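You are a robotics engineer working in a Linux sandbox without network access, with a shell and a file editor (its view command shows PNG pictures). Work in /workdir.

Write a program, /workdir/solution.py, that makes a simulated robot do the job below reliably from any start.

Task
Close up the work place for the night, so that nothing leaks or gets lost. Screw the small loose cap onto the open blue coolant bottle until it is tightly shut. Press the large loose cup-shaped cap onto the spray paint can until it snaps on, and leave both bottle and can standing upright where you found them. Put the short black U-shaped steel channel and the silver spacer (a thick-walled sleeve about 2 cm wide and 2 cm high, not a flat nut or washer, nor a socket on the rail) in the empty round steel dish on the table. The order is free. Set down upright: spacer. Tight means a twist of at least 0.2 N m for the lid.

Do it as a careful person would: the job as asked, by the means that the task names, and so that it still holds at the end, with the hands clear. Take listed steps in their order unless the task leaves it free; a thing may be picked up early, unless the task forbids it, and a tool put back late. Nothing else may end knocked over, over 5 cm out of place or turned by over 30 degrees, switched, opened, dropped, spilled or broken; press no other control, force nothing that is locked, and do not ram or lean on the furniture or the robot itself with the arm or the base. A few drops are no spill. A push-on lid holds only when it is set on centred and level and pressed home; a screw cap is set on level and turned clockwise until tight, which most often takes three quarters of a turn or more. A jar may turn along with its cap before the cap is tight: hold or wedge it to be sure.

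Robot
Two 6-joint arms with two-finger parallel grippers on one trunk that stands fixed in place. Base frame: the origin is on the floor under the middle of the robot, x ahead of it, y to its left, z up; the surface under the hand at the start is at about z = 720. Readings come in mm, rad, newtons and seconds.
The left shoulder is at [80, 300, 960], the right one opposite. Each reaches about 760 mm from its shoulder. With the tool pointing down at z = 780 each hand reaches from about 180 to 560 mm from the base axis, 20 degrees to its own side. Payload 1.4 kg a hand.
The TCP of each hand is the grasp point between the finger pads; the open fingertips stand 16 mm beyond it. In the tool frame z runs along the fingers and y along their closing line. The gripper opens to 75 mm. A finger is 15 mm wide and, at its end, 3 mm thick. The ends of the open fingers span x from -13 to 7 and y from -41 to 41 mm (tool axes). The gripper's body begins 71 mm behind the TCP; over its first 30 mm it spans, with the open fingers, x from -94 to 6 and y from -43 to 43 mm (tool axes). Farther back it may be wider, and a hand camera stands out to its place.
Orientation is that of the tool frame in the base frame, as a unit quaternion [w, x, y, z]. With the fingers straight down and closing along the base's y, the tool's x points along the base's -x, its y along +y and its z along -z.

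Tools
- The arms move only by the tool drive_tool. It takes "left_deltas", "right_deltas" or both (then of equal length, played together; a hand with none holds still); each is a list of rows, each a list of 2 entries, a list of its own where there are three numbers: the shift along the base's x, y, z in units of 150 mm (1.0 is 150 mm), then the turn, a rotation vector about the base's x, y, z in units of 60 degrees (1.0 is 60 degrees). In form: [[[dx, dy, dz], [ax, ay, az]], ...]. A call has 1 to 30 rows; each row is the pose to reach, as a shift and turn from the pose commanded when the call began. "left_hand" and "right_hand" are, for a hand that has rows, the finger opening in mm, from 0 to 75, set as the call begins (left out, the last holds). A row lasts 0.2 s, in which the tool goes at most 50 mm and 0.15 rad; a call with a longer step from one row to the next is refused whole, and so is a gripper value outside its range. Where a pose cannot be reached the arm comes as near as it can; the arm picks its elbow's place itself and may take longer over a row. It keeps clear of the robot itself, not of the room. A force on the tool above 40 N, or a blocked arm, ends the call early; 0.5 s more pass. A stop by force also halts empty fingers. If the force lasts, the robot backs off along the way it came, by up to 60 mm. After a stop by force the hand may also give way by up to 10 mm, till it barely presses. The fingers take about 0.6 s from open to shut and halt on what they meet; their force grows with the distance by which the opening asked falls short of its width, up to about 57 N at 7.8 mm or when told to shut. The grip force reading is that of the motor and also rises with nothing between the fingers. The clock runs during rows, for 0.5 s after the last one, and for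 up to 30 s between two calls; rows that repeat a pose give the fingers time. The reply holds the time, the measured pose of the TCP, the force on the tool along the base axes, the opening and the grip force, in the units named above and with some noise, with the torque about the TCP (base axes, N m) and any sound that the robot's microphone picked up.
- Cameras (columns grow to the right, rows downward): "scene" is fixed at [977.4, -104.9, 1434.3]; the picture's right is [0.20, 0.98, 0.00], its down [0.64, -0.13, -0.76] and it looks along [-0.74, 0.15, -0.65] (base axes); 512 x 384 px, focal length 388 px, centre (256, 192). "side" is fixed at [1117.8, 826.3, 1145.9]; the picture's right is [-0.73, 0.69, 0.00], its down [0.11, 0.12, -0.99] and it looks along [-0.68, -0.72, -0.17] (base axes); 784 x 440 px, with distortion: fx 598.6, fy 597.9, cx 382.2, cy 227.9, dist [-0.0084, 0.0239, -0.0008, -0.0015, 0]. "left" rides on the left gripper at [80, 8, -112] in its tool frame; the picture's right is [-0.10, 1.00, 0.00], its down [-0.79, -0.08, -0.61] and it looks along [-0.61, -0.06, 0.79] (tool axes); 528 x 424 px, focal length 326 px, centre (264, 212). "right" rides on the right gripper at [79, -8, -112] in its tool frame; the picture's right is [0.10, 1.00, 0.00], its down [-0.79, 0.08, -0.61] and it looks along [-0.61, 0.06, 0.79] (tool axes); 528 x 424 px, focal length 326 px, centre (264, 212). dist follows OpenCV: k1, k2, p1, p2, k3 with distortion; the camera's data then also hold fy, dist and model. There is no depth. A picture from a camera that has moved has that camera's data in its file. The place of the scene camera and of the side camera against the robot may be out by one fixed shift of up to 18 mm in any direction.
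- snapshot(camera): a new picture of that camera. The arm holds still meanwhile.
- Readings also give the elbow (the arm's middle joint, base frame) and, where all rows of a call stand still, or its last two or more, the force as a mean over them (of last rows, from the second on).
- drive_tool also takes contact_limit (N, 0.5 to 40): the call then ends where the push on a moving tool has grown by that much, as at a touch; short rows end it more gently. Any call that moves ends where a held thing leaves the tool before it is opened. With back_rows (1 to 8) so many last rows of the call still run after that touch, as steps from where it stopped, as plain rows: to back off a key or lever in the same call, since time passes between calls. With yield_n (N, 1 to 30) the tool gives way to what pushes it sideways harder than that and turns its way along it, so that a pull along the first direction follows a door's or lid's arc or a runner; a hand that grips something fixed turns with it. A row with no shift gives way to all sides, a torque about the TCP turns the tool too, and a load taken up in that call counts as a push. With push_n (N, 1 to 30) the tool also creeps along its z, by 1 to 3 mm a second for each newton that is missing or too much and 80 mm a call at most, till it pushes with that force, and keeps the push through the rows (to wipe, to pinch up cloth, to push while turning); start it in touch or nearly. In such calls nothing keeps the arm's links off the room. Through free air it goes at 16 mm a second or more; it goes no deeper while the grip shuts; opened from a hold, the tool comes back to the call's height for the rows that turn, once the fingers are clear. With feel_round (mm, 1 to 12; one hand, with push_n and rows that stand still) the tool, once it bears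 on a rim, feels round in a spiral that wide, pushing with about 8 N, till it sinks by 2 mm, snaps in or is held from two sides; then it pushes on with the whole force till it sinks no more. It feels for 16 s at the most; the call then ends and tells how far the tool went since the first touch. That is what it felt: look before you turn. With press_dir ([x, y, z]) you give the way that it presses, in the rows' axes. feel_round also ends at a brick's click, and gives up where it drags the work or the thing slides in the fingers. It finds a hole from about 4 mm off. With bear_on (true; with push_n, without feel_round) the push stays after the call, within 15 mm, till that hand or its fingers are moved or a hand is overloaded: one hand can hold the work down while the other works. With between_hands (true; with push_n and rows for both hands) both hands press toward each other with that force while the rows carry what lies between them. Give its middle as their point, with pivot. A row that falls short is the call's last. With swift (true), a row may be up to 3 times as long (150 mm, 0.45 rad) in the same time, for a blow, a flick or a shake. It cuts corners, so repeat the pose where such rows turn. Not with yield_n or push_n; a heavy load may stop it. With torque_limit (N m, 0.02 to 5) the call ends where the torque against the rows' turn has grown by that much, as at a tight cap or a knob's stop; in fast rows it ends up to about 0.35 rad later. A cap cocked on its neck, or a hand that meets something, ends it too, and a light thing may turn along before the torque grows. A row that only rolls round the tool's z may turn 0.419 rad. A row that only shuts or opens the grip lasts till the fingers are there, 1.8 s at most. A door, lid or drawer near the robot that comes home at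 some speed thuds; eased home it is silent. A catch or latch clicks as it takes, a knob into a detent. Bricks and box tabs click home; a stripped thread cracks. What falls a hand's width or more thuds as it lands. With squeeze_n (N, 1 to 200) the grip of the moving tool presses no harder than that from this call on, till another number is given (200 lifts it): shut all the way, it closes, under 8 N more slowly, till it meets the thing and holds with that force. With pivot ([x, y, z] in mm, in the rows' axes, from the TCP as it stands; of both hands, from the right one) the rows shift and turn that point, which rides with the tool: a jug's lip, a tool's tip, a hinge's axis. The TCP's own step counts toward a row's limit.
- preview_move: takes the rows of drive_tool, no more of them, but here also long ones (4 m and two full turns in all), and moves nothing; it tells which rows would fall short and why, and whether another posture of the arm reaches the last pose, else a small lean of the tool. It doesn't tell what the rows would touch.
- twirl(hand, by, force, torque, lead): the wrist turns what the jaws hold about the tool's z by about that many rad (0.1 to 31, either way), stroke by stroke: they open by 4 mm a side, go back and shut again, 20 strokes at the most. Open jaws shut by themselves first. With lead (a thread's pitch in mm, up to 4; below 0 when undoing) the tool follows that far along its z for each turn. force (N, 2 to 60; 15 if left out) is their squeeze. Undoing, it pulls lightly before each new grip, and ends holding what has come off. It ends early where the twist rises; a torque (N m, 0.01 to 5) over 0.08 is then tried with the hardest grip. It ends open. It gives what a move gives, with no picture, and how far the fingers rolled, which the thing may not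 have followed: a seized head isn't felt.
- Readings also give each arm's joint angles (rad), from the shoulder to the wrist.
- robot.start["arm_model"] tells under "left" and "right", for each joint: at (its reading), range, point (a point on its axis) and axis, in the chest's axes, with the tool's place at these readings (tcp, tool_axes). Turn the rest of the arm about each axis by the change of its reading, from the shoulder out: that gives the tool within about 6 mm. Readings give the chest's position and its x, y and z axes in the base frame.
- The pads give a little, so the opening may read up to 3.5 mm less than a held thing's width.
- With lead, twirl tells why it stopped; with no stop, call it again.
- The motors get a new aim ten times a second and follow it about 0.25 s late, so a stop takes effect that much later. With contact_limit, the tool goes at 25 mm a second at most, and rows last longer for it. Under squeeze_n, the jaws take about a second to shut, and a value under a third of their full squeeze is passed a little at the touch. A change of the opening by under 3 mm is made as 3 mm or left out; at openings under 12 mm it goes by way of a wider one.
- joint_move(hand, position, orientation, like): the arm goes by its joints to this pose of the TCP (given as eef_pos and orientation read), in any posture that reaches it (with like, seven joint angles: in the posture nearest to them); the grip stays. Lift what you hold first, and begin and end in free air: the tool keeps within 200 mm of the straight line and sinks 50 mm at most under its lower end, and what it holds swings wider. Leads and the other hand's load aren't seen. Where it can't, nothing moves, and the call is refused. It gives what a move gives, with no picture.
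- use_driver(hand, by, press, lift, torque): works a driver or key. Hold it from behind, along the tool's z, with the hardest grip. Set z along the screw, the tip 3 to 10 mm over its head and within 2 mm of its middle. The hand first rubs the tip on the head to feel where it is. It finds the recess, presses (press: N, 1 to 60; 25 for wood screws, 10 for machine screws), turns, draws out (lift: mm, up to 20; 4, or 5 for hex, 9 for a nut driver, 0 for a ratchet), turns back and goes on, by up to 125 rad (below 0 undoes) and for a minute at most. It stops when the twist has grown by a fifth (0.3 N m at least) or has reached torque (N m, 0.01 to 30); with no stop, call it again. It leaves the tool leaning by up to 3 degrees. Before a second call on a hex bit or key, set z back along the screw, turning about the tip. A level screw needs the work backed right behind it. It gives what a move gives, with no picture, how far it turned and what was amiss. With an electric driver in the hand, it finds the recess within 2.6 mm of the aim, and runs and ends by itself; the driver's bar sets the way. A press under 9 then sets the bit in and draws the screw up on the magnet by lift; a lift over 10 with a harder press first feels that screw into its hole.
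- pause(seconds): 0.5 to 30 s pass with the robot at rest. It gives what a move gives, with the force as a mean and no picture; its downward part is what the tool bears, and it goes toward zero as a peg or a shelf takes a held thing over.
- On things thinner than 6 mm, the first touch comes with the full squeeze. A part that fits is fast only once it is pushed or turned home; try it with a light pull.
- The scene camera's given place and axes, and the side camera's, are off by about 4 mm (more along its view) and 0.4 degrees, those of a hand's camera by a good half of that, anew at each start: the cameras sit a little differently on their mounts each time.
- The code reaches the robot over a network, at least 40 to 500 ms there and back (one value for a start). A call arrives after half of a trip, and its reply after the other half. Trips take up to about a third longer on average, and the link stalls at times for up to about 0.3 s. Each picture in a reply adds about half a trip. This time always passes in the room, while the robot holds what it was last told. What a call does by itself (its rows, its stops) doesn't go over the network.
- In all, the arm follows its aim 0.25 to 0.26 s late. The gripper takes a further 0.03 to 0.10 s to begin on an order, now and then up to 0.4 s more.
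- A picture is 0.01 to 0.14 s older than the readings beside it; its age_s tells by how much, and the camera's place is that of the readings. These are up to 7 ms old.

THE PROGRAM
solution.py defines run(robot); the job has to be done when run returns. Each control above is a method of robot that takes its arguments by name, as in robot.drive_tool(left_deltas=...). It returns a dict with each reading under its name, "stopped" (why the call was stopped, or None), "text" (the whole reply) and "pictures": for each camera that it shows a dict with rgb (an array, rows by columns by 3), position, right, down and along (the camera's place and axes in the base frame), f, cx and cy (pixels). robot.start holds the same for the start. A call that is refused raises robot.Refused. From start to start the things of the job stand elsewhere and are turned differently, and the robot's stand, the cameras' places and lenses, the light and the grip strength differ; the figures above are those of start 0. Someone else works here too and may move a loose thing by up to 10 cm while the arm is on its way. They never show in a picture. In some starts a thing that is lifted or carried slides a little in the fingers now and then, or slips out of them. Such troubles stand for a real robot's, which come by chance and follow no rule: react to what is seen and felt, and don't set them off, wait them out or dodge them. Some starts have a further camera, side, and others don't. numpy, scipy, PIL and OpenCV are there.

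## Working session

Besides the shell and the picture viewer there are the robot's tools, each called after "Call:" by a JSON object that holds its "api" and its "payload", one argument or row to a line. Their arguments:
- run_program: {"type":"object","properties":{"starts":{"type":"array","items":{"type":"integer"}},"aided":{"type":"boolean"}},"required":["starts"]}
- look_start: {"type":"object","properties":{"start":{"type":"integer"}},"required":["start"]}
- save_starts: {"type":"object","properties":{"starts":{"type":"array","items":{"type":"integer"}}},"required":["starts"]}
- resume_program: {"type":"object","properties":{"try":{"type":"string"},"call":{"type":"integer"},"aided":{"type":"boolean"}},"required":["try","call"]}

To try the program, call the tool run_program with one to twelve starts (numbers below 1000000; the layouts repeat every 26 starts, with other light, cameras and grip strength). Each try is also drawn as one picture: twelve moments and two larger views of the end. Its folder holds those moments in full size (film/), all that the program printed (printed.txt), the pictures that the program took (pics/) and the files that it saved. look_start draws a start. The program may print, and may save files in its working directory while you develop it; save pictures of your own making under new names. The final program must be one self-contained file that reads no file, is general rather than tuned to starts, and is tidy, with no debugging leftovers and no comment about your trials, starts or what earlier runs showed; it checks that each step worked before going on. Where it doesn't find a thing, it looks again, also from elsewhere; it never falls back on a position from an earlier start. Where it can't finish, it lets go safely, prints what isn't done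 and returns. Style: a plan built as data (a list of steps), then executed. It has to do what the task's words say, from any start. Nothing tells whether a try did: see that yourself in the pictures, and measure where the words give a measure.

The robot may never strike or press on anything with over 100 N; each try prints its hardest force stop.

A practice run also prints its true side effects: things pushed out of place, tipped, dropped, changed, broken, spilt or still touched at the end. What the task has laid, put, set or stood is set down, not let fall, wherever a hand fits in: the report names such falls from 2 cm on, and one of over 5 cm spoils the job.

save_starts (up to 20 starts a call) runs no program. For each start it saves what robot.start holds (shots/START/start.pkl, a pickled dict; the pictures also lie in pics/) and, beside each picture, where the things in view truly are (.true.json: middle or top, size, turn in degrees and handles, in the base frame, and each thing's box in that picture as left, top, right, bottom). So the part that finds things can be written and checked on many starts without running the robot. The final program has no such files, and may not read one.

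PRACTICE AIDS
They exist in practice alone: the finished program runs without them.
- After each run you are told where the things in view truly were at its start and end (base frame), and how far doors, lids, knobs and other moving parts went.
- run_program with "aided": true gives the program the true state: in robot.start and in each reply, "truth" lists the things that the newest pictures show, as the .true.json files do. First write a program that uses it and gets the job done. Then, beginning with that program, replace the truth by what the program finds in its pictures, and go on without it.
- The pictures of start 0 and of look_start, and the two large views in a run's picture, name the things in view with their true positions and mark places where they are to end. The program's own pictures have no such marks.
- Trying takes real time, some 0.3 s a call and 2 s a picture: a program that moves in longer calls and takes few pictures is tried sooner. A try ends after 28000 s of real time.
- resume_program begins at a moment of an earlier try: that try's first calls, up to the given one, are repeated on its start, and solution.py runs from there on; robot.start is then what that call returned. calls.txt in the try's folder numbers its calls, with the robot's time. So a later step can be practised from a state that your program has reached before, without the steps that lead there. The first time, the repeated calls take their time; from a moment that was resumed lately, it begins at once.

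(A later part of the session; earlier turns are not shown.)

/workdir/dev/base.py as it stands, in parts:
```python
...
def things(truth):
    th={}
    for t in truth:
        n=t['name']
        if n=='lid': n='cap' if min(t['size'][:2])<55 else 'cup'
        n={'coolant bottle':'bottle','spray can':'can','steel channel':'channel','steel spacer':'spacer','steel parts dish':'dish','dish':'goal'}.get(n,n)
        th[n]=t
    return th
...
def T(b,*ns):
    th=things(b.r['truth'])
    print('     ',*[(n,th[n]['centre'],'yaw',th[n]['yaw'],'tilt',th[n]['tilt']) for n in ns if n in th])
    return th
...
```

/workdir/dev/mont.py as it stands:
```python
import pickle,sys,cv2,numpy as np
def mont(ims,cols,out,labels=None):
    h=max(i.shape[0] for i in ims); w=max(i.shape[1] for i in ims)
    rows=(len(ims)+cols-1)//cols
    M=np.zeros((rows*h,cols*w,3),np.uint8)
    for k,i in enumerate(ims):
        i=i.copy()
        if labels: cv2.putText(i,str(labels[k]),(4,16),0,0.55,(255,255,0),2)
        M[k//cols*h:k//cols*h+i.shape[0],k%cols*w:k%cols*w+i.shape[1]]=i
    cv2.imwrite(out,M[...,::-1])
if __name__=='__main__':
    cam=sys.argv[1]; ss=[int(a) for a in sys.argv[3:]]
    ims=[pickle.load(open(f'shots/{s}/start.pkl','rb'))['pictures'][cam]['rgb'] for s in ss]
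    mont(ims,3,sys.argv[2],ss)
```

View /workdir/v/a.png

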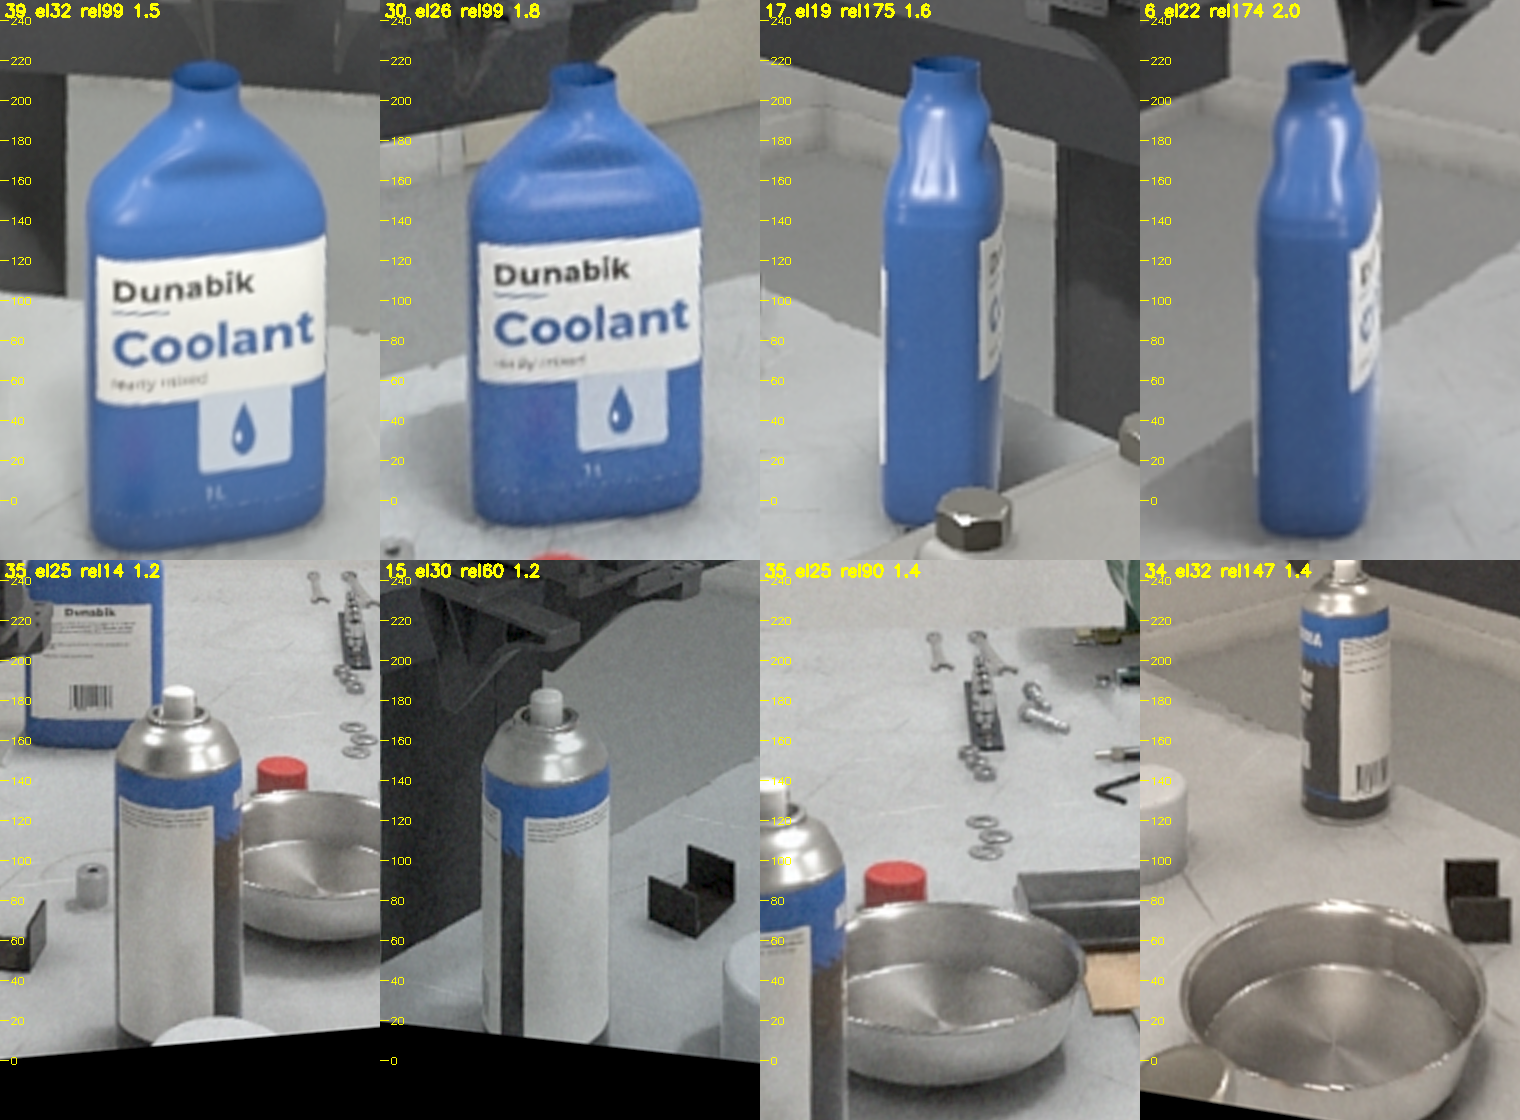

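```bash
mkdir -p /workdir/src; cd /workdir; cat > src/a_geom.py <<'EOF'
"""Close up the work place: fill the dish, cap the spray can, screw the coolant bottle shut.

Lengths are in mm, angles in degrees unless a name or a comment says otherwise.
"""
import itertools

import cv2
import numpy as np
from scipy.optimize import least_squares
from scipy.spatial import ConvexHull
from scipy.spatial.transform import Rotation

TABLE = 720.0
UP = np.array([0.0, 0.0, 1.0])
SIDE = {"left": 1, "right": -1}
DEG = np.pi / 180


class Trouble(Exception):
    """A step could not be done or did not work."""


# ---------------------------------------------------------------- geometry

def rot_x(angle):
    c, s = np.cos(angle * DEG), np.sin(angle * DEG)
    return np.array([[1, 0, 0], [0, c, -s], [0, s, c]])


def rot_y(angle):
    c, s = np.cos(angle * DEG), np.sin(angle * DEG)
    return np.array([[c, 0, s], [0, 1, 0], [-s, 0, c]])


def rot_z(angle):
    c, s = np.cos(angle * DEG), np.sin(angle * DEG)
    return np.array([[c, -s, 0], [s, c, 0], [0, 0, 1]])


def rot(vector):
    return cv2.Rodrigues(np.asarray(vector, float) * DEG)[0]


def rot_vector(matrix):
    return Rotation.from_matrix(matrix).as_rotvec() / DEG


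def norm(vector):
    return np.linalg.norm(vector, axis=-1)


def bearing(vector):
    return np.arctan2(vector[1], vector[0]) / DEG


def wrap(angle, period=360):
    return (angle + period / 2) % period - period / 2


class Pose:
    """A place and an orientation."""

    def __init__(self, p, R=np.eye(3)):
        self.p, self.R = np.array(p, float), R

    def __matmul__(self, other):
        return Pose(self.out(other.p), self.R @ other.R)

    def inverse(self):
        return Pose(-self.p @ self.R, self.R.T)

    def out(self, points):
        return points @ self.R.T + self.p

    def into(self, points):
        return (points - self.p) @ self.R

    def shifted(self, shift):
        return Pose(self.p + shift, self.R)

    def turned(self, turn, centre):
        return Pose(centre + turn @ (self.p - centre), turn @ self.R)

    def toward(self, other, part):
        turn = rot(part * rot_vector(other.R @ self.R.T))
        return Pose(self.p + part * (other.p - self.p), turn @ self.R)

    @property
    def yaw(self):
        return bearing(self.R[:, 0])

    @property
    def lean(self):
        return np.arccos(np.clip(self.R[2, 2], -1, 1)) / DEG


EOF
cat > src/b_shapes.py <<'EOF'
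# ---------------------------------------------------------------- shapes

def box(xs, ys, zs):
    return np.array(list(itertools.product(xs, ys, zs)), float)


def loft(*sections):
    """Points on rounded rectangles, each given as height, half length, half width, corner radius."""
    angle = (np.arange(32) + 0.5) * np.pi / 16
    c, s = np.cos(angle), np.sin(angle)
    return np.vstack([np.c_[np.sign(c) * (a - r) + r * c, np.sign(s) * (b - r) + r * s, np.full(32, z)]
                      for z, a, b, r in sections])


def lathe(*profile):
    return loft(*[(z, r, r, r) for z, r in profile])


class Solid:
    """A convex body with its faces and edges."""

    def __init__(self, points):
        hull = ConvexHull(points)
        self.points = points[hull.vertices]
        self.planes = np.unique(hull.equations.round(4), axis=0)
        ends, faces = [], []
        for i, neighbours in enumerate(hull.neighbors):
            for k, j in enumerate(neighbours):
                pair = hull.equations[[i, j], :3]
                if j > i and pair[0] @ pair[1] < 0.99999:
                    ends.append(points[np.delete(hull.simplices[i], k)])
                    faces.append(pair)
        self.ends, self.faces = np.array(ends), np.array(faces)
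        self.sharp = (self.faces[:, 0] * self.faces[:, 1]).sum(1) < 0.5

    def edges(self, eye):
        """The edges that show from the eye, and which of them are on the silhouette."""
        front = (self.faces * (eye - self.ends[:, :1])).sum(2) > 0
        rim = front[:, 0] != front[:, 1]
        shown = rim | (self.sharp & front[:, 0])
        return self.ends[shown], rim[shown]

    def hides(self, points, eye):
        depth = points @ self.planes[:, :3].T + self.planes[:, 3] + 0.2
        rate = (eye - points) @ self.planes[:, :3].T + 1e-9
        cut = -depth / rate
        return np.where(rate < 0, cut, 0).max(1).clip(0) < np.where(rate > 0, cut, 1).min(1)


class Shape:
    """A thing made of convex bodies; its origin is the middle of its foot."""

    def __init__(self, bodies, colour, spots, period=0, inner=0.5):
        self.solids = [Solid(points) for points in bodies]
        self.points = np.vstack([solid.points for solid in self.solids])
        self.height = self.points[:, 2].max()
        self.radius = norm(self.points[:, :2]).max()
        self.colour, self.spots = colour, spots
        self.period = period    # the turn after which it looks the same; 0 if it is round
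        self.inner = inner      # the weight of edges within the silhouette

    def outline(self, eye, count):
        """Evenly spread points on the visible edges, with their directions and weights."""
        parts = [solid.edges(eye) for solid in self.solids]
        ends, rim = (np.concatenate(column) for column in zip(*parts))
        owner = np.repeat(np.arange(len(parts)), [len(part[1]) for part in parts])
        along, ray = ends[:, 1] - ends[:, 0], ends[:, 0] - eye
        length = norm(np.cross(along, ray)) / norm(ray) ** 2 * (rim | (self.inner > 0))
        total = np.cumsum(length)
        at = (np.arange(count) + 0.5) / count * total[-1]
        i = np.searchsorted(total, at)
        points = ends[i, 1] - along[i] * ((total[i] - at) / length[i])[:, None]
        keep = np.ones(count, bool)
        for k, solid in enumerate(self.solids if len(parts) > 1 else []):
            keep &= (owner[i] == k) | ~solid.hides(points, eye)
        i = i[keep]
        return points[keep], along[i] / norm(along[i])[:, None], np.where(rim[i], 1.0, self.inner)


SHAPES = {
    "bottle": Shape([loft((0, 55, 25, 14), (5, 58.3, 28.3, 17), (146, 58.3, 28.3, 17), (162, 52, 24, 17)),
                     loft((160, 52, 21, 17), (172, 44, 21, 17), (186, 29, 21, 17), (199, 17, 17, 17)),
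                     lathe((198, 16.5), (216, 16.5))],
                    "blue", box((-14, 14), (0,), (155, 175, 190)), period=180),
    "can": Shape([lathe((0, 32), (146, 32), (158, 27), (166, 17)), lathe((164, 16), (170, 16)),
                  lathe((168, 7.5), (180, 7.5))],
                 "blue", lathe((139, 32))[::2]),
    "dish": Shape([lathe((0, 60), (8, 66), (42, 74))], "grey", lathe((20, 45))[::4], inner=1.0),
    "cap": Shape([lathe((0, 20), (22, 20))], "red", box((-8, 8), (-8, 8), (6, 16)), inner=0),
    "cup": Shape([lathe((0, 33), (45, 33), (49, 31.5), (51, 28))], "plain", box((-14, 14), (-14, 14), (14, 38))),
    "channel": Shape([box((-24, -22), (-17, 17), (0, 26)), box((22, 24), (-17, 17), (0, 26)),
                      box((-23, 23), (-17, 17), (0, 2))],
                     "dark", box((-23, 23), (-9, 9), (8, 18)), period=180),
    "spacer": Shape([lathe((0, 10), (20, 10))], "grey", box((-4, 4), (-4, 4), (6, 14)), inner=1.0),
}


def finger_points(side, width):
    """Corners of one finger in the tool frame."""
    points = np.vstack([box((-8, 7), (0, 3), (16,)), box((-80, 7), (0, 45), (-58, -72))])
    return (points + [0, width / 2, 0]) * [1, side, 1]


GRIPPER_BODY = box((-94, 6), (-55, 55), (-68, -101))


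EOF
cat > dev/lib.py <<'EOF'
import glob,pickle,sys,time
import numpy as np
for _f in sorted(glob.glob('/workdir/src/[a-y]_*.py')): exec(compile(open(_f).read(),_f,'exec'))
sys.path.insert(0,'/workdir/dev')
from mont import mont
from base import things
np.set_printoptions(precision=1,suppress=True,linewidth=200)
def load(r,s): return pickle.load(open(f'/workdir/runs/{int(r):03d}_start{s}/log.pkl','rb'))
def rpose(h,r):
    w,x,y,z=r[h+'_orientation']; return Pose(r[h+'_eef_pos'],Rotation.from_quat([x,y,z,w]).as_matrix())
def tpose(t): return Pose(t['centre'][:2]+[t['foot_top_z'][0]],rot_z(t['yaw']))
EOF
cat > /tmp/c.py <<'EOF'
import sys; sys.path.insert(0,'/workdir/dev')
from lib import *
out=[]
for r,s,i in ((16,4,1),(16,4,2),(12,10,0),(13,10,6)):
    e=load(r,s)[i]; p=e['pic']; h=e['cam']; T=rpose(h,e['r']); w=e['r'][h+'_width']
    C=Pose(p['position'],np.array([p['right'],p['down'],p['along']]).T)
    im=cv2.resize((255*(p['rgb']/255)**.5).astype('u1'),None,fx=1.4,fy=1.4)
    print(h,w,(T.inverse()@C).p)
    for P in (finger_points(1,w),finger_points(-1,w),GRIPPER_BODY):
        c=C.into(T.out(P)); u=c[:,:2]/c[:,2:]*p['f']+[p['cx'],p['cy']]
        cv2.polylines(im,[cv2.convexHull((u*1.4).astype('i4'))],True,(0,255,0),1)
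    out.append(im)
mont(out,2,'v/a.png')
EOF
python /tmp/c.py
```

```text
left 75.0 [  79.     7.7 -111.1]
right 75.0 [  79.3   -8.4 -112.5]
left 38.9 [  79.4    8.8 -111.3]
right 64.3 [  79.3   -7.3 -112.2]
```

View /workdir/v/a.png

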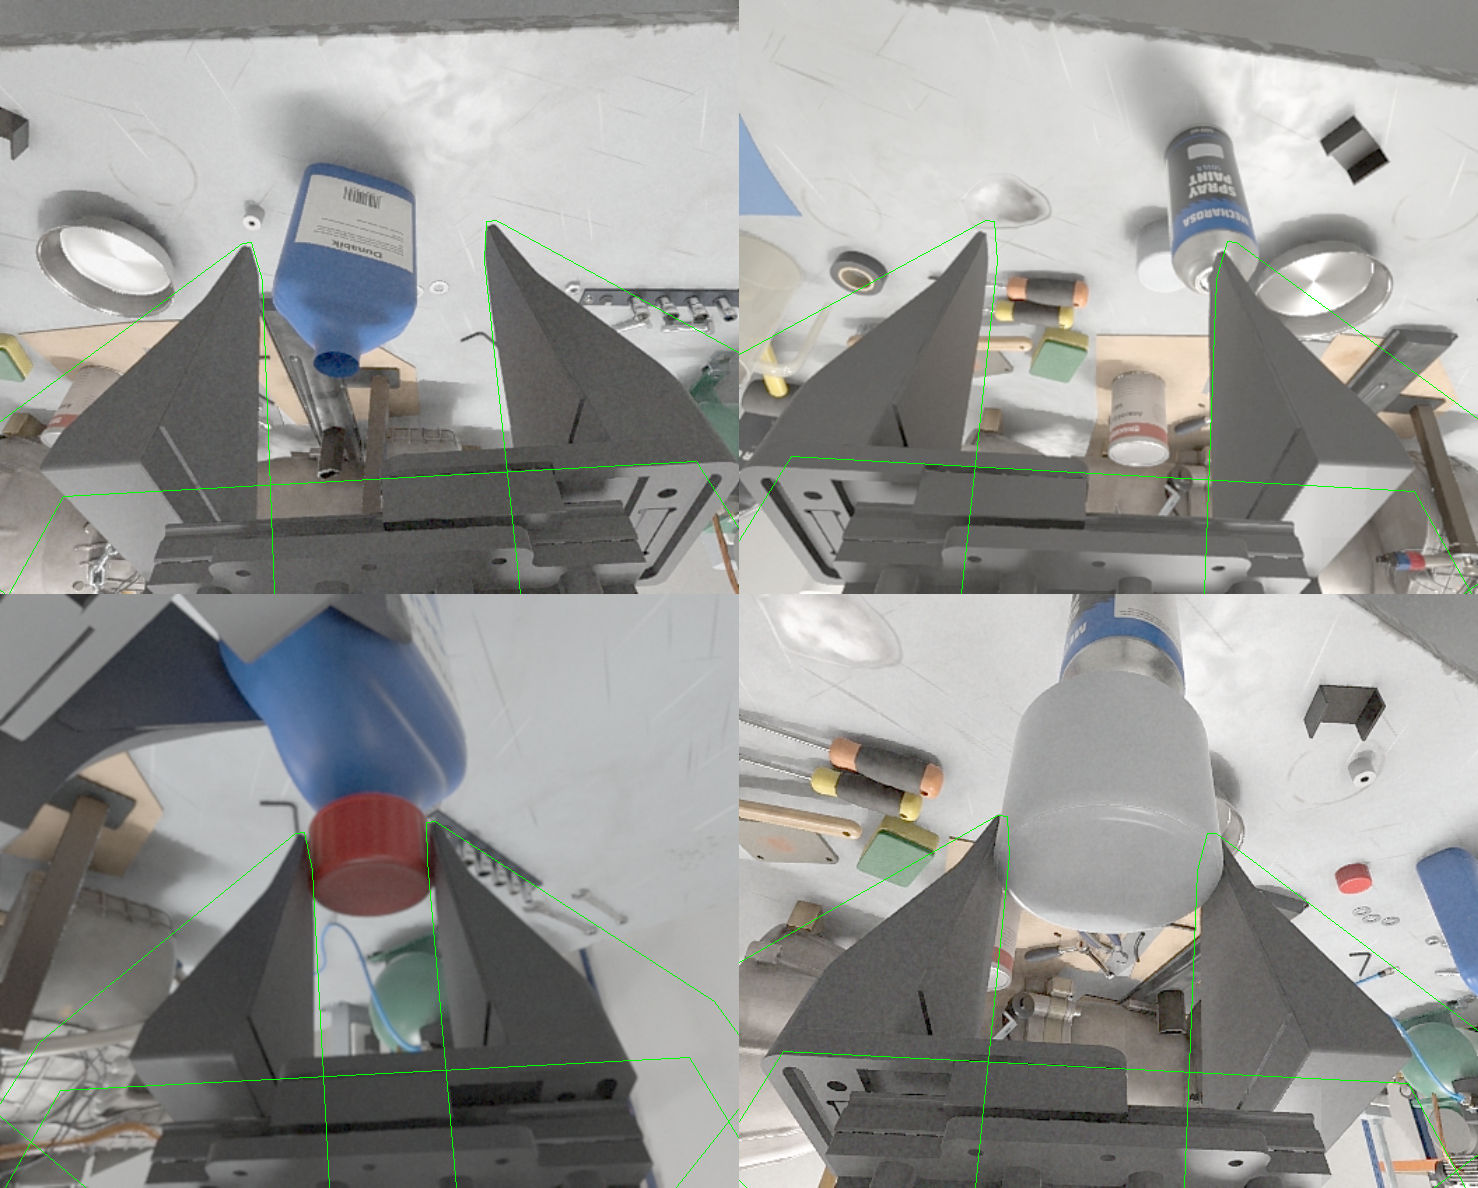

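```bash
cd /workdir; cat > /tmp/c.py <<'EOF'
import sys; sys.path.insert(0,'/workdir/dev')
from lib import *
res=[]
for s in (0,1,2,3,4,5,6,7,8,9,11,12):
  L=load(16,s)
  for h in SIDE:
    es=[e for e in L if e['cam']==h]; p=es[0]['pic']; T=rpose(h,es[0]['r'])
    g=np.max([e['pic']['rgb'].mean(2) for e in es],0); g=cv2.GaussianBlur(g,(0,0),.7)
    C=T.inverse()@Pose(p['position'],np.array([p['right'],p['down'],p['along']]).T)
    m=(g<95).astype('u1'); n,lab=cv2.connectedComponents(m)
    def ray(u,v): return C.R@[(u-p['cx'])/p['f'],(v-p['cy'])/p['f'],1]
    for sd in (-1,1):
        c=C.into(np.array([3,sd*41,-10.])); u0,v0=(c[:2]/c[2]*p['f']+[p['cx'],p['cy']]).astype(int)
        mm=lab==lab[v0,u0]; mm[:,:max(u0-130,0)]=0; mm[:,u0+130:]=0
        v=v0
        while mm[v-1,u0-25:u0+25].any() and v>100: v-=1
        ut=np.nonzero(mm[v,u0-25:u0+25])[0].mean()+u0-25+.5
        d=ray(ut,v); X=C.p+d*(16-C.p[2])/d[2]; row=[X[0],abs(X[1])-37.5]
        for dv in (3,10,20,35,50,70,100):
            us=np.nonzero(mm[v+dv])[0]; a,b=us.min(),us.max()+1
            i,o=(a,b) if sd>0 else (b,a)
            d=ray(o,v+dv+.5); X=C.p+d*(4-C.p[0])/d[0]; d=ray(i,v+dv+.5); Y=C.p+d*(4-C.p[0])/d[0]
            row+=[X[2],abs(X[1])-37.5,abs(Y[1])-37.5]
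        res.append(row)
res=np.array(res); print(np.median(res[:,:2],0),res[:,:2].std(0)); print(np.median(res[:,2:],0).reshape(-1,3))
for k in range(4): print(np.median(res[k::4,:2],0))
EOF
python /tmp/c.py
```

```text
[6.  2.4] [1.9 1.8]
[[ 16.5   4.9   0.6]
 [ 10.4   5.7  -1.3]
 [  2.3   7.3  -3.3]
 [ -8.5   9.4  -5.3]
 [-18.2  13.1  -7.2]
 [-29.4  17.7  -8.8]
 [-43.   23.6 -11.4]]
[6.4 2.6]
[6.7 2. ]
[4.8 2. ]
[4.8 2.6]
```

```bash
cd /workdir; python - <<'EOF'
s=open('src/b_shapes.py').read()
i=s.index('def finger_points')
s=s[:i]+'''def fingers(width):
    """The tips and the roots of both fingers, as convex bodies in the tool frame."""
    waist = box((-25, 6), (0, 9.5), (-9,))
    tip = np.vstack([box((0, 6.3), (0, 4.3), (16,)), waist])
    root = np.vstack([waist, box((-78, 6), (0, 30), (-58, -72))])
    return [(body + [0, width / 2, 0]) * [1, side, 1] for body in (tip, root) for side in (1, -1)]


GRIPPER_BODY = box((-94, 6), (-55, 55), (-66, -101))


'''
open('src/b_shapes.py','w').write(s)
EOF
cat > src/c_vision.py <<'EOF'
# ---------------------------------------------------------------- vision

def soft(value, low, high):
    return np.clip((value - low) / (high - low), 0, 1)


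class View:
    """One picture: where it was taken from, its edges, its colours and what is hidden in it."""

    def __init__(self, picture):
        self.pose = Pose(picture["position"], np.array([picture[k] for k in ("right", "down", "along")]).T)
        self.f, self.centre = picture["f"], np.array([picture["cx"], picture["cy"]], float)
        rgb = cv2.GaussianBlur(picture["rgb"].astype(np.float32), (0, 0), 0.7)
        grey = rgb[(np.ptp(rgb, axis=2) < 0.25 * rgb.max(2)) & (rgb.mean(2) > np.percentile(rgb.mean(2), 50))]
        self.rgb = rgb / np.median(grey if len(grey) else rgb.reshape(-1, 3), axis=0).clip(1)
        self.open = np.ones(rgb.shape[:2], np.uint8)
        self.fields = {}

    def project(self, points):
        local = self.pose.into(points)
        return local[..., :2] / np.maximum(local[..., 2:], 1.0) * self.f + self.centre

    def cover(self, mask, points, margin=2):
        if (self.pose.into(points)[:, 2] > 5).all():
            hull = cv2.convexHull(self.project(points).clip(-9000, 9000).astype(np.int32))
            cv2.fillConvexPoly(mask, hull, 0)
            cv2.polylines(mask, [hull], True, 0, 2 * margin + 1)

    @staticmethod
    def read(image, pixels):
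        """The picture's values at these places; zero outside it."""
        flat = pixels.astype(np.float32).reshape(-1, pixels.shape[-2], 2) - 0.5
        values = [cv2.remap(image, flat[i:i + 30000], None, cv2.INTER_LINEAR) for i in range(0, len(flat), 30000)]
        return np.concatenate(values).reshape(pixels.shape[:-1] + image.shape[2:])

    def gradients(self, blur):
        """The structure tensor of the logarithmic colours: two parts for direction, one for strength."""
        if blur not in self.fields:
            image = np.log(self.rgb + 0.15)
            if blur:
                image = cv2.GaussianBlur(image, (0, 0), blur)
            gx, gy = (cv2.Scharr(image, -1, *order, scale=(1 + blur) / 32) for order in ((1, 0), (0, 1)))
            self.fields[blur] = np.dstack([part.mean(2) for part in (gx * gx - gy * gy, 2 * gx * gy, gx * gx + gy * gy)])
        return self.fields[blur]

    def edges(self, blur):
        """How clearly an edge runs at each pixel and which way, whatever its contrast."""
        if ("edges", blur) not in self.fields:
            tensor = cv2.GaussianBlur(self.gradients(blur), (0, 0), 0.6 + 0.5 * blur)
            self.fields["edges", blur] = tensor[..., :2] / (tensor[..., 2:] + 0.016 ** 2)
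        return self.fields["edges", blur]

    def colour(self, name):
        if name not in self.fields:
            r, g, b = cv2.split(self.rgb)
            top = self.rgb.max(2) + 0.05
            grey = 1 - soft(np.ptp(self.rgb, axis=2) / top, 0.18, 0.33)
            self.fields.update(
                red=soft((r - g) / top, 0.2, 0.4) * (1 - soft((g - b) / (r - g).clip(0.02), 0.15, 0.35)),
                blue=soft((b - r) / top, 0.15, 0.35) * soft((b - g) / top, 0.05, 0.2),
                dark=1 - soft(top, 0.5, 0.8),
                grey=grey * soft(top, 0.2, 0.35),
                plain=grey * soft(top, 0.3, 0.45) * (1 - soft(np.sqrt(self.gradients(0)[..., 2]), 0.025, 0.06)))
        return self.fields[name]

    def trace(self, shape, pose, count):
        """The shape's visible edges: points in the room, their pixels, normals and weights."""
        points, along, weight = shape.outline(pose.into(self.pose.p), count)
        pixels = self.project(pose.out(points))
        tangent = self.project(pose.out(points + 0.2 * along)) - pixels
        normal = tangent[:, ::-1] * [1, -1] / (norm(tangent)[:, None] + 1e-9)
        return pose.out(points), pixels, normal, weight

    def size(self, shape, pose):
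        """About how many pixels the shape is across."""
        return np.sqrt(2 * shape.radius * max(shape.height, shape.radius)) * self.f / norm(pose.p - self.pose.p)

    def score(self, shape, pose, shifts, mask, blur, count=48):
        """How well the shape, shifted by each of these, fits edges and colours; and how much of it shows."""
        points, _, normal, weight = self.trace(shape, pose, count)
        pixels = self.project(points + shifts[:, None])
        double = np.c_[normal[:, 0] ** 2 - normal[:, 1] ** 2, 2 * normal[:, 0] * normal[:, 1]]
        shown = self.read(mask, pixels) * (weight / weight.sum())
        match = ((self.read(self.edges(blur), pixels) * double).sum(2) * shown).sum(1)
        shown = shown.sum(1)
        pixels = self.project(pose.out(shape.spots) + shifts[:, None])
        seen = self.read(mask, pixels)
        hue = ((self.read(self.colour(shape.colour), pixels) * seen).sum(1) + 0.1) / (seen.sum(1) + 0.2)
        return match / np.maximum(shown, 0.3) * soft(hue, 0, shape.share), shown

    def search(self, shape, centre, reach, mask, heights=(0,), yaws=None, count=4):
        """The likeliest poses of the standing shape within reach of the centre."""
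        if yaws is None:
            yaws = np.arange(0, shape.period, 12) if shape.period else [0]
        cells = int(np.ceil(reach / 45))
        width = 2 * reach / cells
        found = []
        for cell in itertools.product((np.arange(cells) + 0.5) * width - reach, repeat=2):
            middle = Pose(centre + np.r_[cell, 0])
            pixel, size = self.project(middle.out(UP * shape.height / 2)), self.size(shape, middle)
            spare = (width + shape.radius) * self.f / norm(middle.p - self.pose.p)
            if norm(np.array(cell)) > reach + width / 2 or (abs(pixel - self.centre) > self.centre + spare).any():
                continue
            blur = 0 if size < 30 else 1 if size < 60 else 2 if size < 110 else 4
            steps = int(np.ceil(width / ((2 + blur) * norm(middle.p - self.pose.p) / self.f)))
            line = ((np.arange(steps) + 0.5) / steps - 0.5) * width
            shifts = box(line, line, heights)
            hue = self.read(self.colour(shape.colour), self.project(middle.out(shape.spots) + shifts[:, None]))
            shifts = shifts[hue.max(1) > 0.3]
            for yaw in yaws if len(shifts) else []:
                pose = Pose(middle.p, rot_z(yaw))
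                match, shown = self.score(shape, pose, shifts, mask, blur)
                match *= np.sqrt(shown)
                found += [(match[i], pose.shifted(shifts[i])) for i in np.argsort(-match)[:20]]
        best = []
        for match, pose in sorted(found, key=lambda entry: -entry[0]):
            if len(best) < count and match > 0.15 and all(
                    norm(self.project(pose.p) - self.project(other.p)) > 0.12 * self.size(shape, pose) + 2
                    or abs(wrap(pose.yaw - other.yaw, 180)) > 30 for other in best):
                best.append(pose)
        return best

    def offsets(self, pixels, normal, span):
        """How far along each normal the nearest clear edge lies, and how clear it is."""
        steps = np.arange(-span - 1, span + 1.1, 0.5)
        tensor = self.read(self.gradients(0), pixels[:, None] + steps[:, None] * normal[:, None])
        nx, ny = normal[:, :1], normal[:, 1:]
        aligned = tensor[..., 0] * (nx * nx - ny * ny) + tensor[..., 1] * 2 * nx * ny
        strength = np.sqrt(aligned.clip(0))
        before, here, after = strength[:, :-2], strength[:, 1:-1], strength[:, 2:]
        merit = (here >= before) * (here > after) * np.sqrt(here) * np.exp(-0.5 * (steps[1:-1] / span) ** 2)
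        pick = np.arange(len(pixels)), merit.argmax(1)
        vertex = 0.25 * (after[pick] - before[pick]) / (2 * here[pick] - before[pick] - after[pick] + 1e-9)
        clear = here[pick] ** 2 / (tensor[:, 1:-1, 2][pick] + 0.012 ** 2) * (merit[pick] > 0)
        return steps[1:-1][pick[1]] + vertex.clip(-0.5, 0.5), clear

    def fit(self, shape, start, mask, spread, span=None):
        """Move the shape onto the picture's edges. Spread is how far it may shift (3) and turn (3)."""
        pose, state, spread = start, np.zeros(6), np.maximum(spread, 1e-3)
        size = self.size(shape, pose)
        span = span or 2 + size / 25
        for span in np.geomspace(span, 1.5, 5).repeat(2):
            points, pixels, normal, weight = self.trace(shape, pose, int(np.clip(3 * size, 50, 260)))
            offset, clear = self.offsets(pixels, normal, span)
            weight = weight * self.read(mask, pixels[None])[0]
            moves = [np.tile(axis, (len(points), 1)) for axis in np.eye(3)]
            moves += [np.cross(axis * DEG, points - pose.out(UP * shape.height / 2)) for axis in np.eye(3)]
            slope = np.array([((self.project(points + 0.1 * m) - pixels) * normal).sum(1) * 10 for m in moves]).T
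            step = np.zeros(6)
            for _ in range(3):
                trust = weight * clear / (1 + ((offset - slope @ step) / (0.4 * span)) ** 2) ** 2
                trust *= 30 / len(points) / 0.5 ** 2
                information = slope.T @ (slope * trust[:, None])
                step = np.linalg.solve(information + np.diag(spread ** -2.0),
                                       slope.T @ (trust * offset) - state / spread ** 2)
            state += step
            pose = start.turned(rot(state[3:]), start.out(UP * shape.height / 2)).shifted(state[:3])
        support = (weight * clear * np.exp(-0.5 * (offset / (0.8 + size / 200)) ** 2)).sum() / max(weight.sum(), 1)
        match, shown = self.score(shape, pose, np.zeros((1, 3)), mask, 0 if size < 60 else 1, 120)
        free = information[3:, 3:] + np.diag(spread[3:] ** -2.0)
        information = information[:3, :3] - information[:3, 3:] @ np.linalg.solve(free, information[3:, :3])
        return Sighting(pose, np.sqrt(support * max(match[0], 0)), shown[0], information)


class Sighting:
    """A thing as one picture shows it."""

    def __init__(self, pose, quality, shown, information):
        self.pose, self.quality, self.shown, self.information = pose, quality, shown, information

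    @property
    def merit(self):
        return self.quality * min(self.shown / 0.8, 1) ** 0.4


EOF
python - <<'EOF'
s=open('/workdir/src/b_shapes.py').read()
s=s.replace("spots, period=0, inner=0.5):","spots, share=0.7, period=0, inner=0.5):")
s=s.replace("        self.colour, self.spots = colour, spots\n","        self.colour, self.spots, self.share = colour, spots, share    # so many of the spots have this colour\n")
s=s.replace('"blue", lathe((139, 32))[::2])','"blue", lathe((139, 32))[::2], share=0.3)')
s=s.replace('(8, 18)), period=180)','(8, 18)), share=0.5, period=180)')
open('/workdir/src/b_shapes.py','w').write(s)
EOF
cat >> dev/lib.py <<'EOF'
def drawfit(v,rgb,items,k=2):
    im=cv2.resize((255*(rgb/255)**.7).astype('u1'),None,fx=k,fy=k,interpolation=cv2.INTER_CUBIC)
    for sh,pose,col in items:
        for u in v.trace(sh,pose,70)[1]: cv2.circle(im,tuple(np.round((u*k-.5)*16).clip(-1e6,1e6).astype(int).tolist()),12,col,-1,cv2.LINE_AA,4)
    return im
def crop(v,rgb,sh,pose,n=250,pad=1.5,dots=True):
    u=v.project(pose.out(sh.points)); c=(u.max(0)+u.min(0))/2; half=max(np.ptp(u,axis=0).max()/2*pad,12); k=n/(2*half)
    M=np.array([[k,0,-k*(c[0]-half-.5)-.5],[0,k,-k*(c[1]-half-.5)-.5]])
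    im=cv2.warpAffine((255*(rgb/255)**.7).astype('u1'),M,(n,n),flags=cv2.INTER_CUBIC)
    if dots:
        for u in v.trace(sh,pose,70)[1]: cv2.circle(im,tuple(np.round(((u-c+half)*k-.5)*16).clip(-1e6,1e6).astype(int).tolist()),14,(0,255,0),-1,cv2.LINE_AA,4)
    return im
def alltruth(L):
    th={}
    for e in L: th.update(things(e['truth'] or []))
    return th
S16=(0,1,2,3,4,5,6,7,8,9,11,12)
EOF
cat > /tmp/c.py <<'EOF'
import sys; sys.path.insert(0,'/workdir/dev')
from lib import *
out=[];lab=[]
for s in S16:
    L=load(16,s); th=alltruth(L); p=L[0]['pic']; v=View(p); t0=time.time(); line=f'{s:2d} '
    for n,sh in SHAPES.items():
        c=v.search(sh,np.array([500,0,TABLE]),450,v.open,count=6)
        fs=sorted([v.fit(sh,q,v.open,[20,20,5,0,0,15 if sh.period else 0]) for q in c],key=lambda f:-f.merit)
        t=tpose(th[n]); good=[f for f in fs if norm(f.pose.p-t.p)<38]; bad=[f for f in fs if norm(f.pose.p-t.p)>=38]
        line+=f"{n[:4]} {good[0].merit if good else 0:.2f}/{bad[0].merit if bad else 0:.2f}  "
        if s in (0,4,5,7) and fs: out.append(crop(v,p['rgb'],sh,fs[0].pose,220)); lab.append(f'{s} {fs[0].merit:.2f}')
    print(line,round(time.time()-t0,1))
mont(out,7,'v/a.png',lab)
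EOF
python /tmp/c.py
```

```text
 0 bott 0.75/0.00  can 0.70/0.38  dish 0.64/0.35  cap 0.78/0.00  cup 0.80/0.40  chan 0.72/0.61  spac 0.68/0.59   1.5
 1 bott 0.75/0.00  can 0.55/0.33  dish 0.68/0.47  cap 0.68/0.00  cup 0.77/0.47  chan 0.72/0.45  spac 0.70/0.59   1.5
 2 bott 0.76/0.38  can 0.65/0.37  dish 0.72/0.38  cap 0.82/0.00  cup 0.76/0.47  chan 0.76/0.48  spac 0.78/0.68   1.3
 3 bott 0.79/0.39  can 0.65/0.40  dish 0.68/0.28  cap 0.85/0.00  cup 0.68/0.55  chan 0.72/0.36  spac 0.71/0.71   1.6
 4 bott 0.68/0.47  can 0.71/0.58  dish 0.66/0.45  cap 0.70/0.00  cup 0.68/0.54  chan 0.70/0.53  spac 0.73/0.48   1.9
 5 bott 0.67/0.00  can 0.77/0.40  dish 0.66/0.24  cap 0.81/0.00  cup 0.85/0.48  chan 0.66/0.46  spac 0.66/0.65   1.6
 6 bott 0.78/0.42  can 0.58/0.41  dish 0.67/0.31  cap 0.85/0.00  cup 0.70/0.46  chan 0.70/0.39  spac 0.70/0.46   1.5
 7 bott 0.74/0.24  can 0.64/0.38  dish 0.55/0.34  cap 0.77/0.00  cup 0.73/0.49  chan 0.66/0.36  spac 0.56/0.63   1.6
 8 bott 0.76/0.33  can 0.75/0.40  dish 0.64/0.69  cap 0.71/0.00  cup 0.79/0.57  chan 0.63/0.56  spac 0.49/0.46   1.5
 9 bott 0.66/0.44  can 0.70/0.51  dish 0.67/0.23  cap 0.76/0.00  cup 0.79/0.45  chan 0.68/0.42  spac 0.59/0.65   1.4
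11 bott 0.79/0.00  can 0.69/0.39  dish 0.63/0.38  cap 0.80/0.00  cup 0.71/0.49  chan 0.68/0.42  spac 0.76/0.70   1.5
12 bott 0.80/0.00  can 0.56/0.31  dish 0.58/0.30  cap 0.73/0.00  cup 0.69/0.50  chan 0.70/0.46  spac 0.76/0.69   1.7
```

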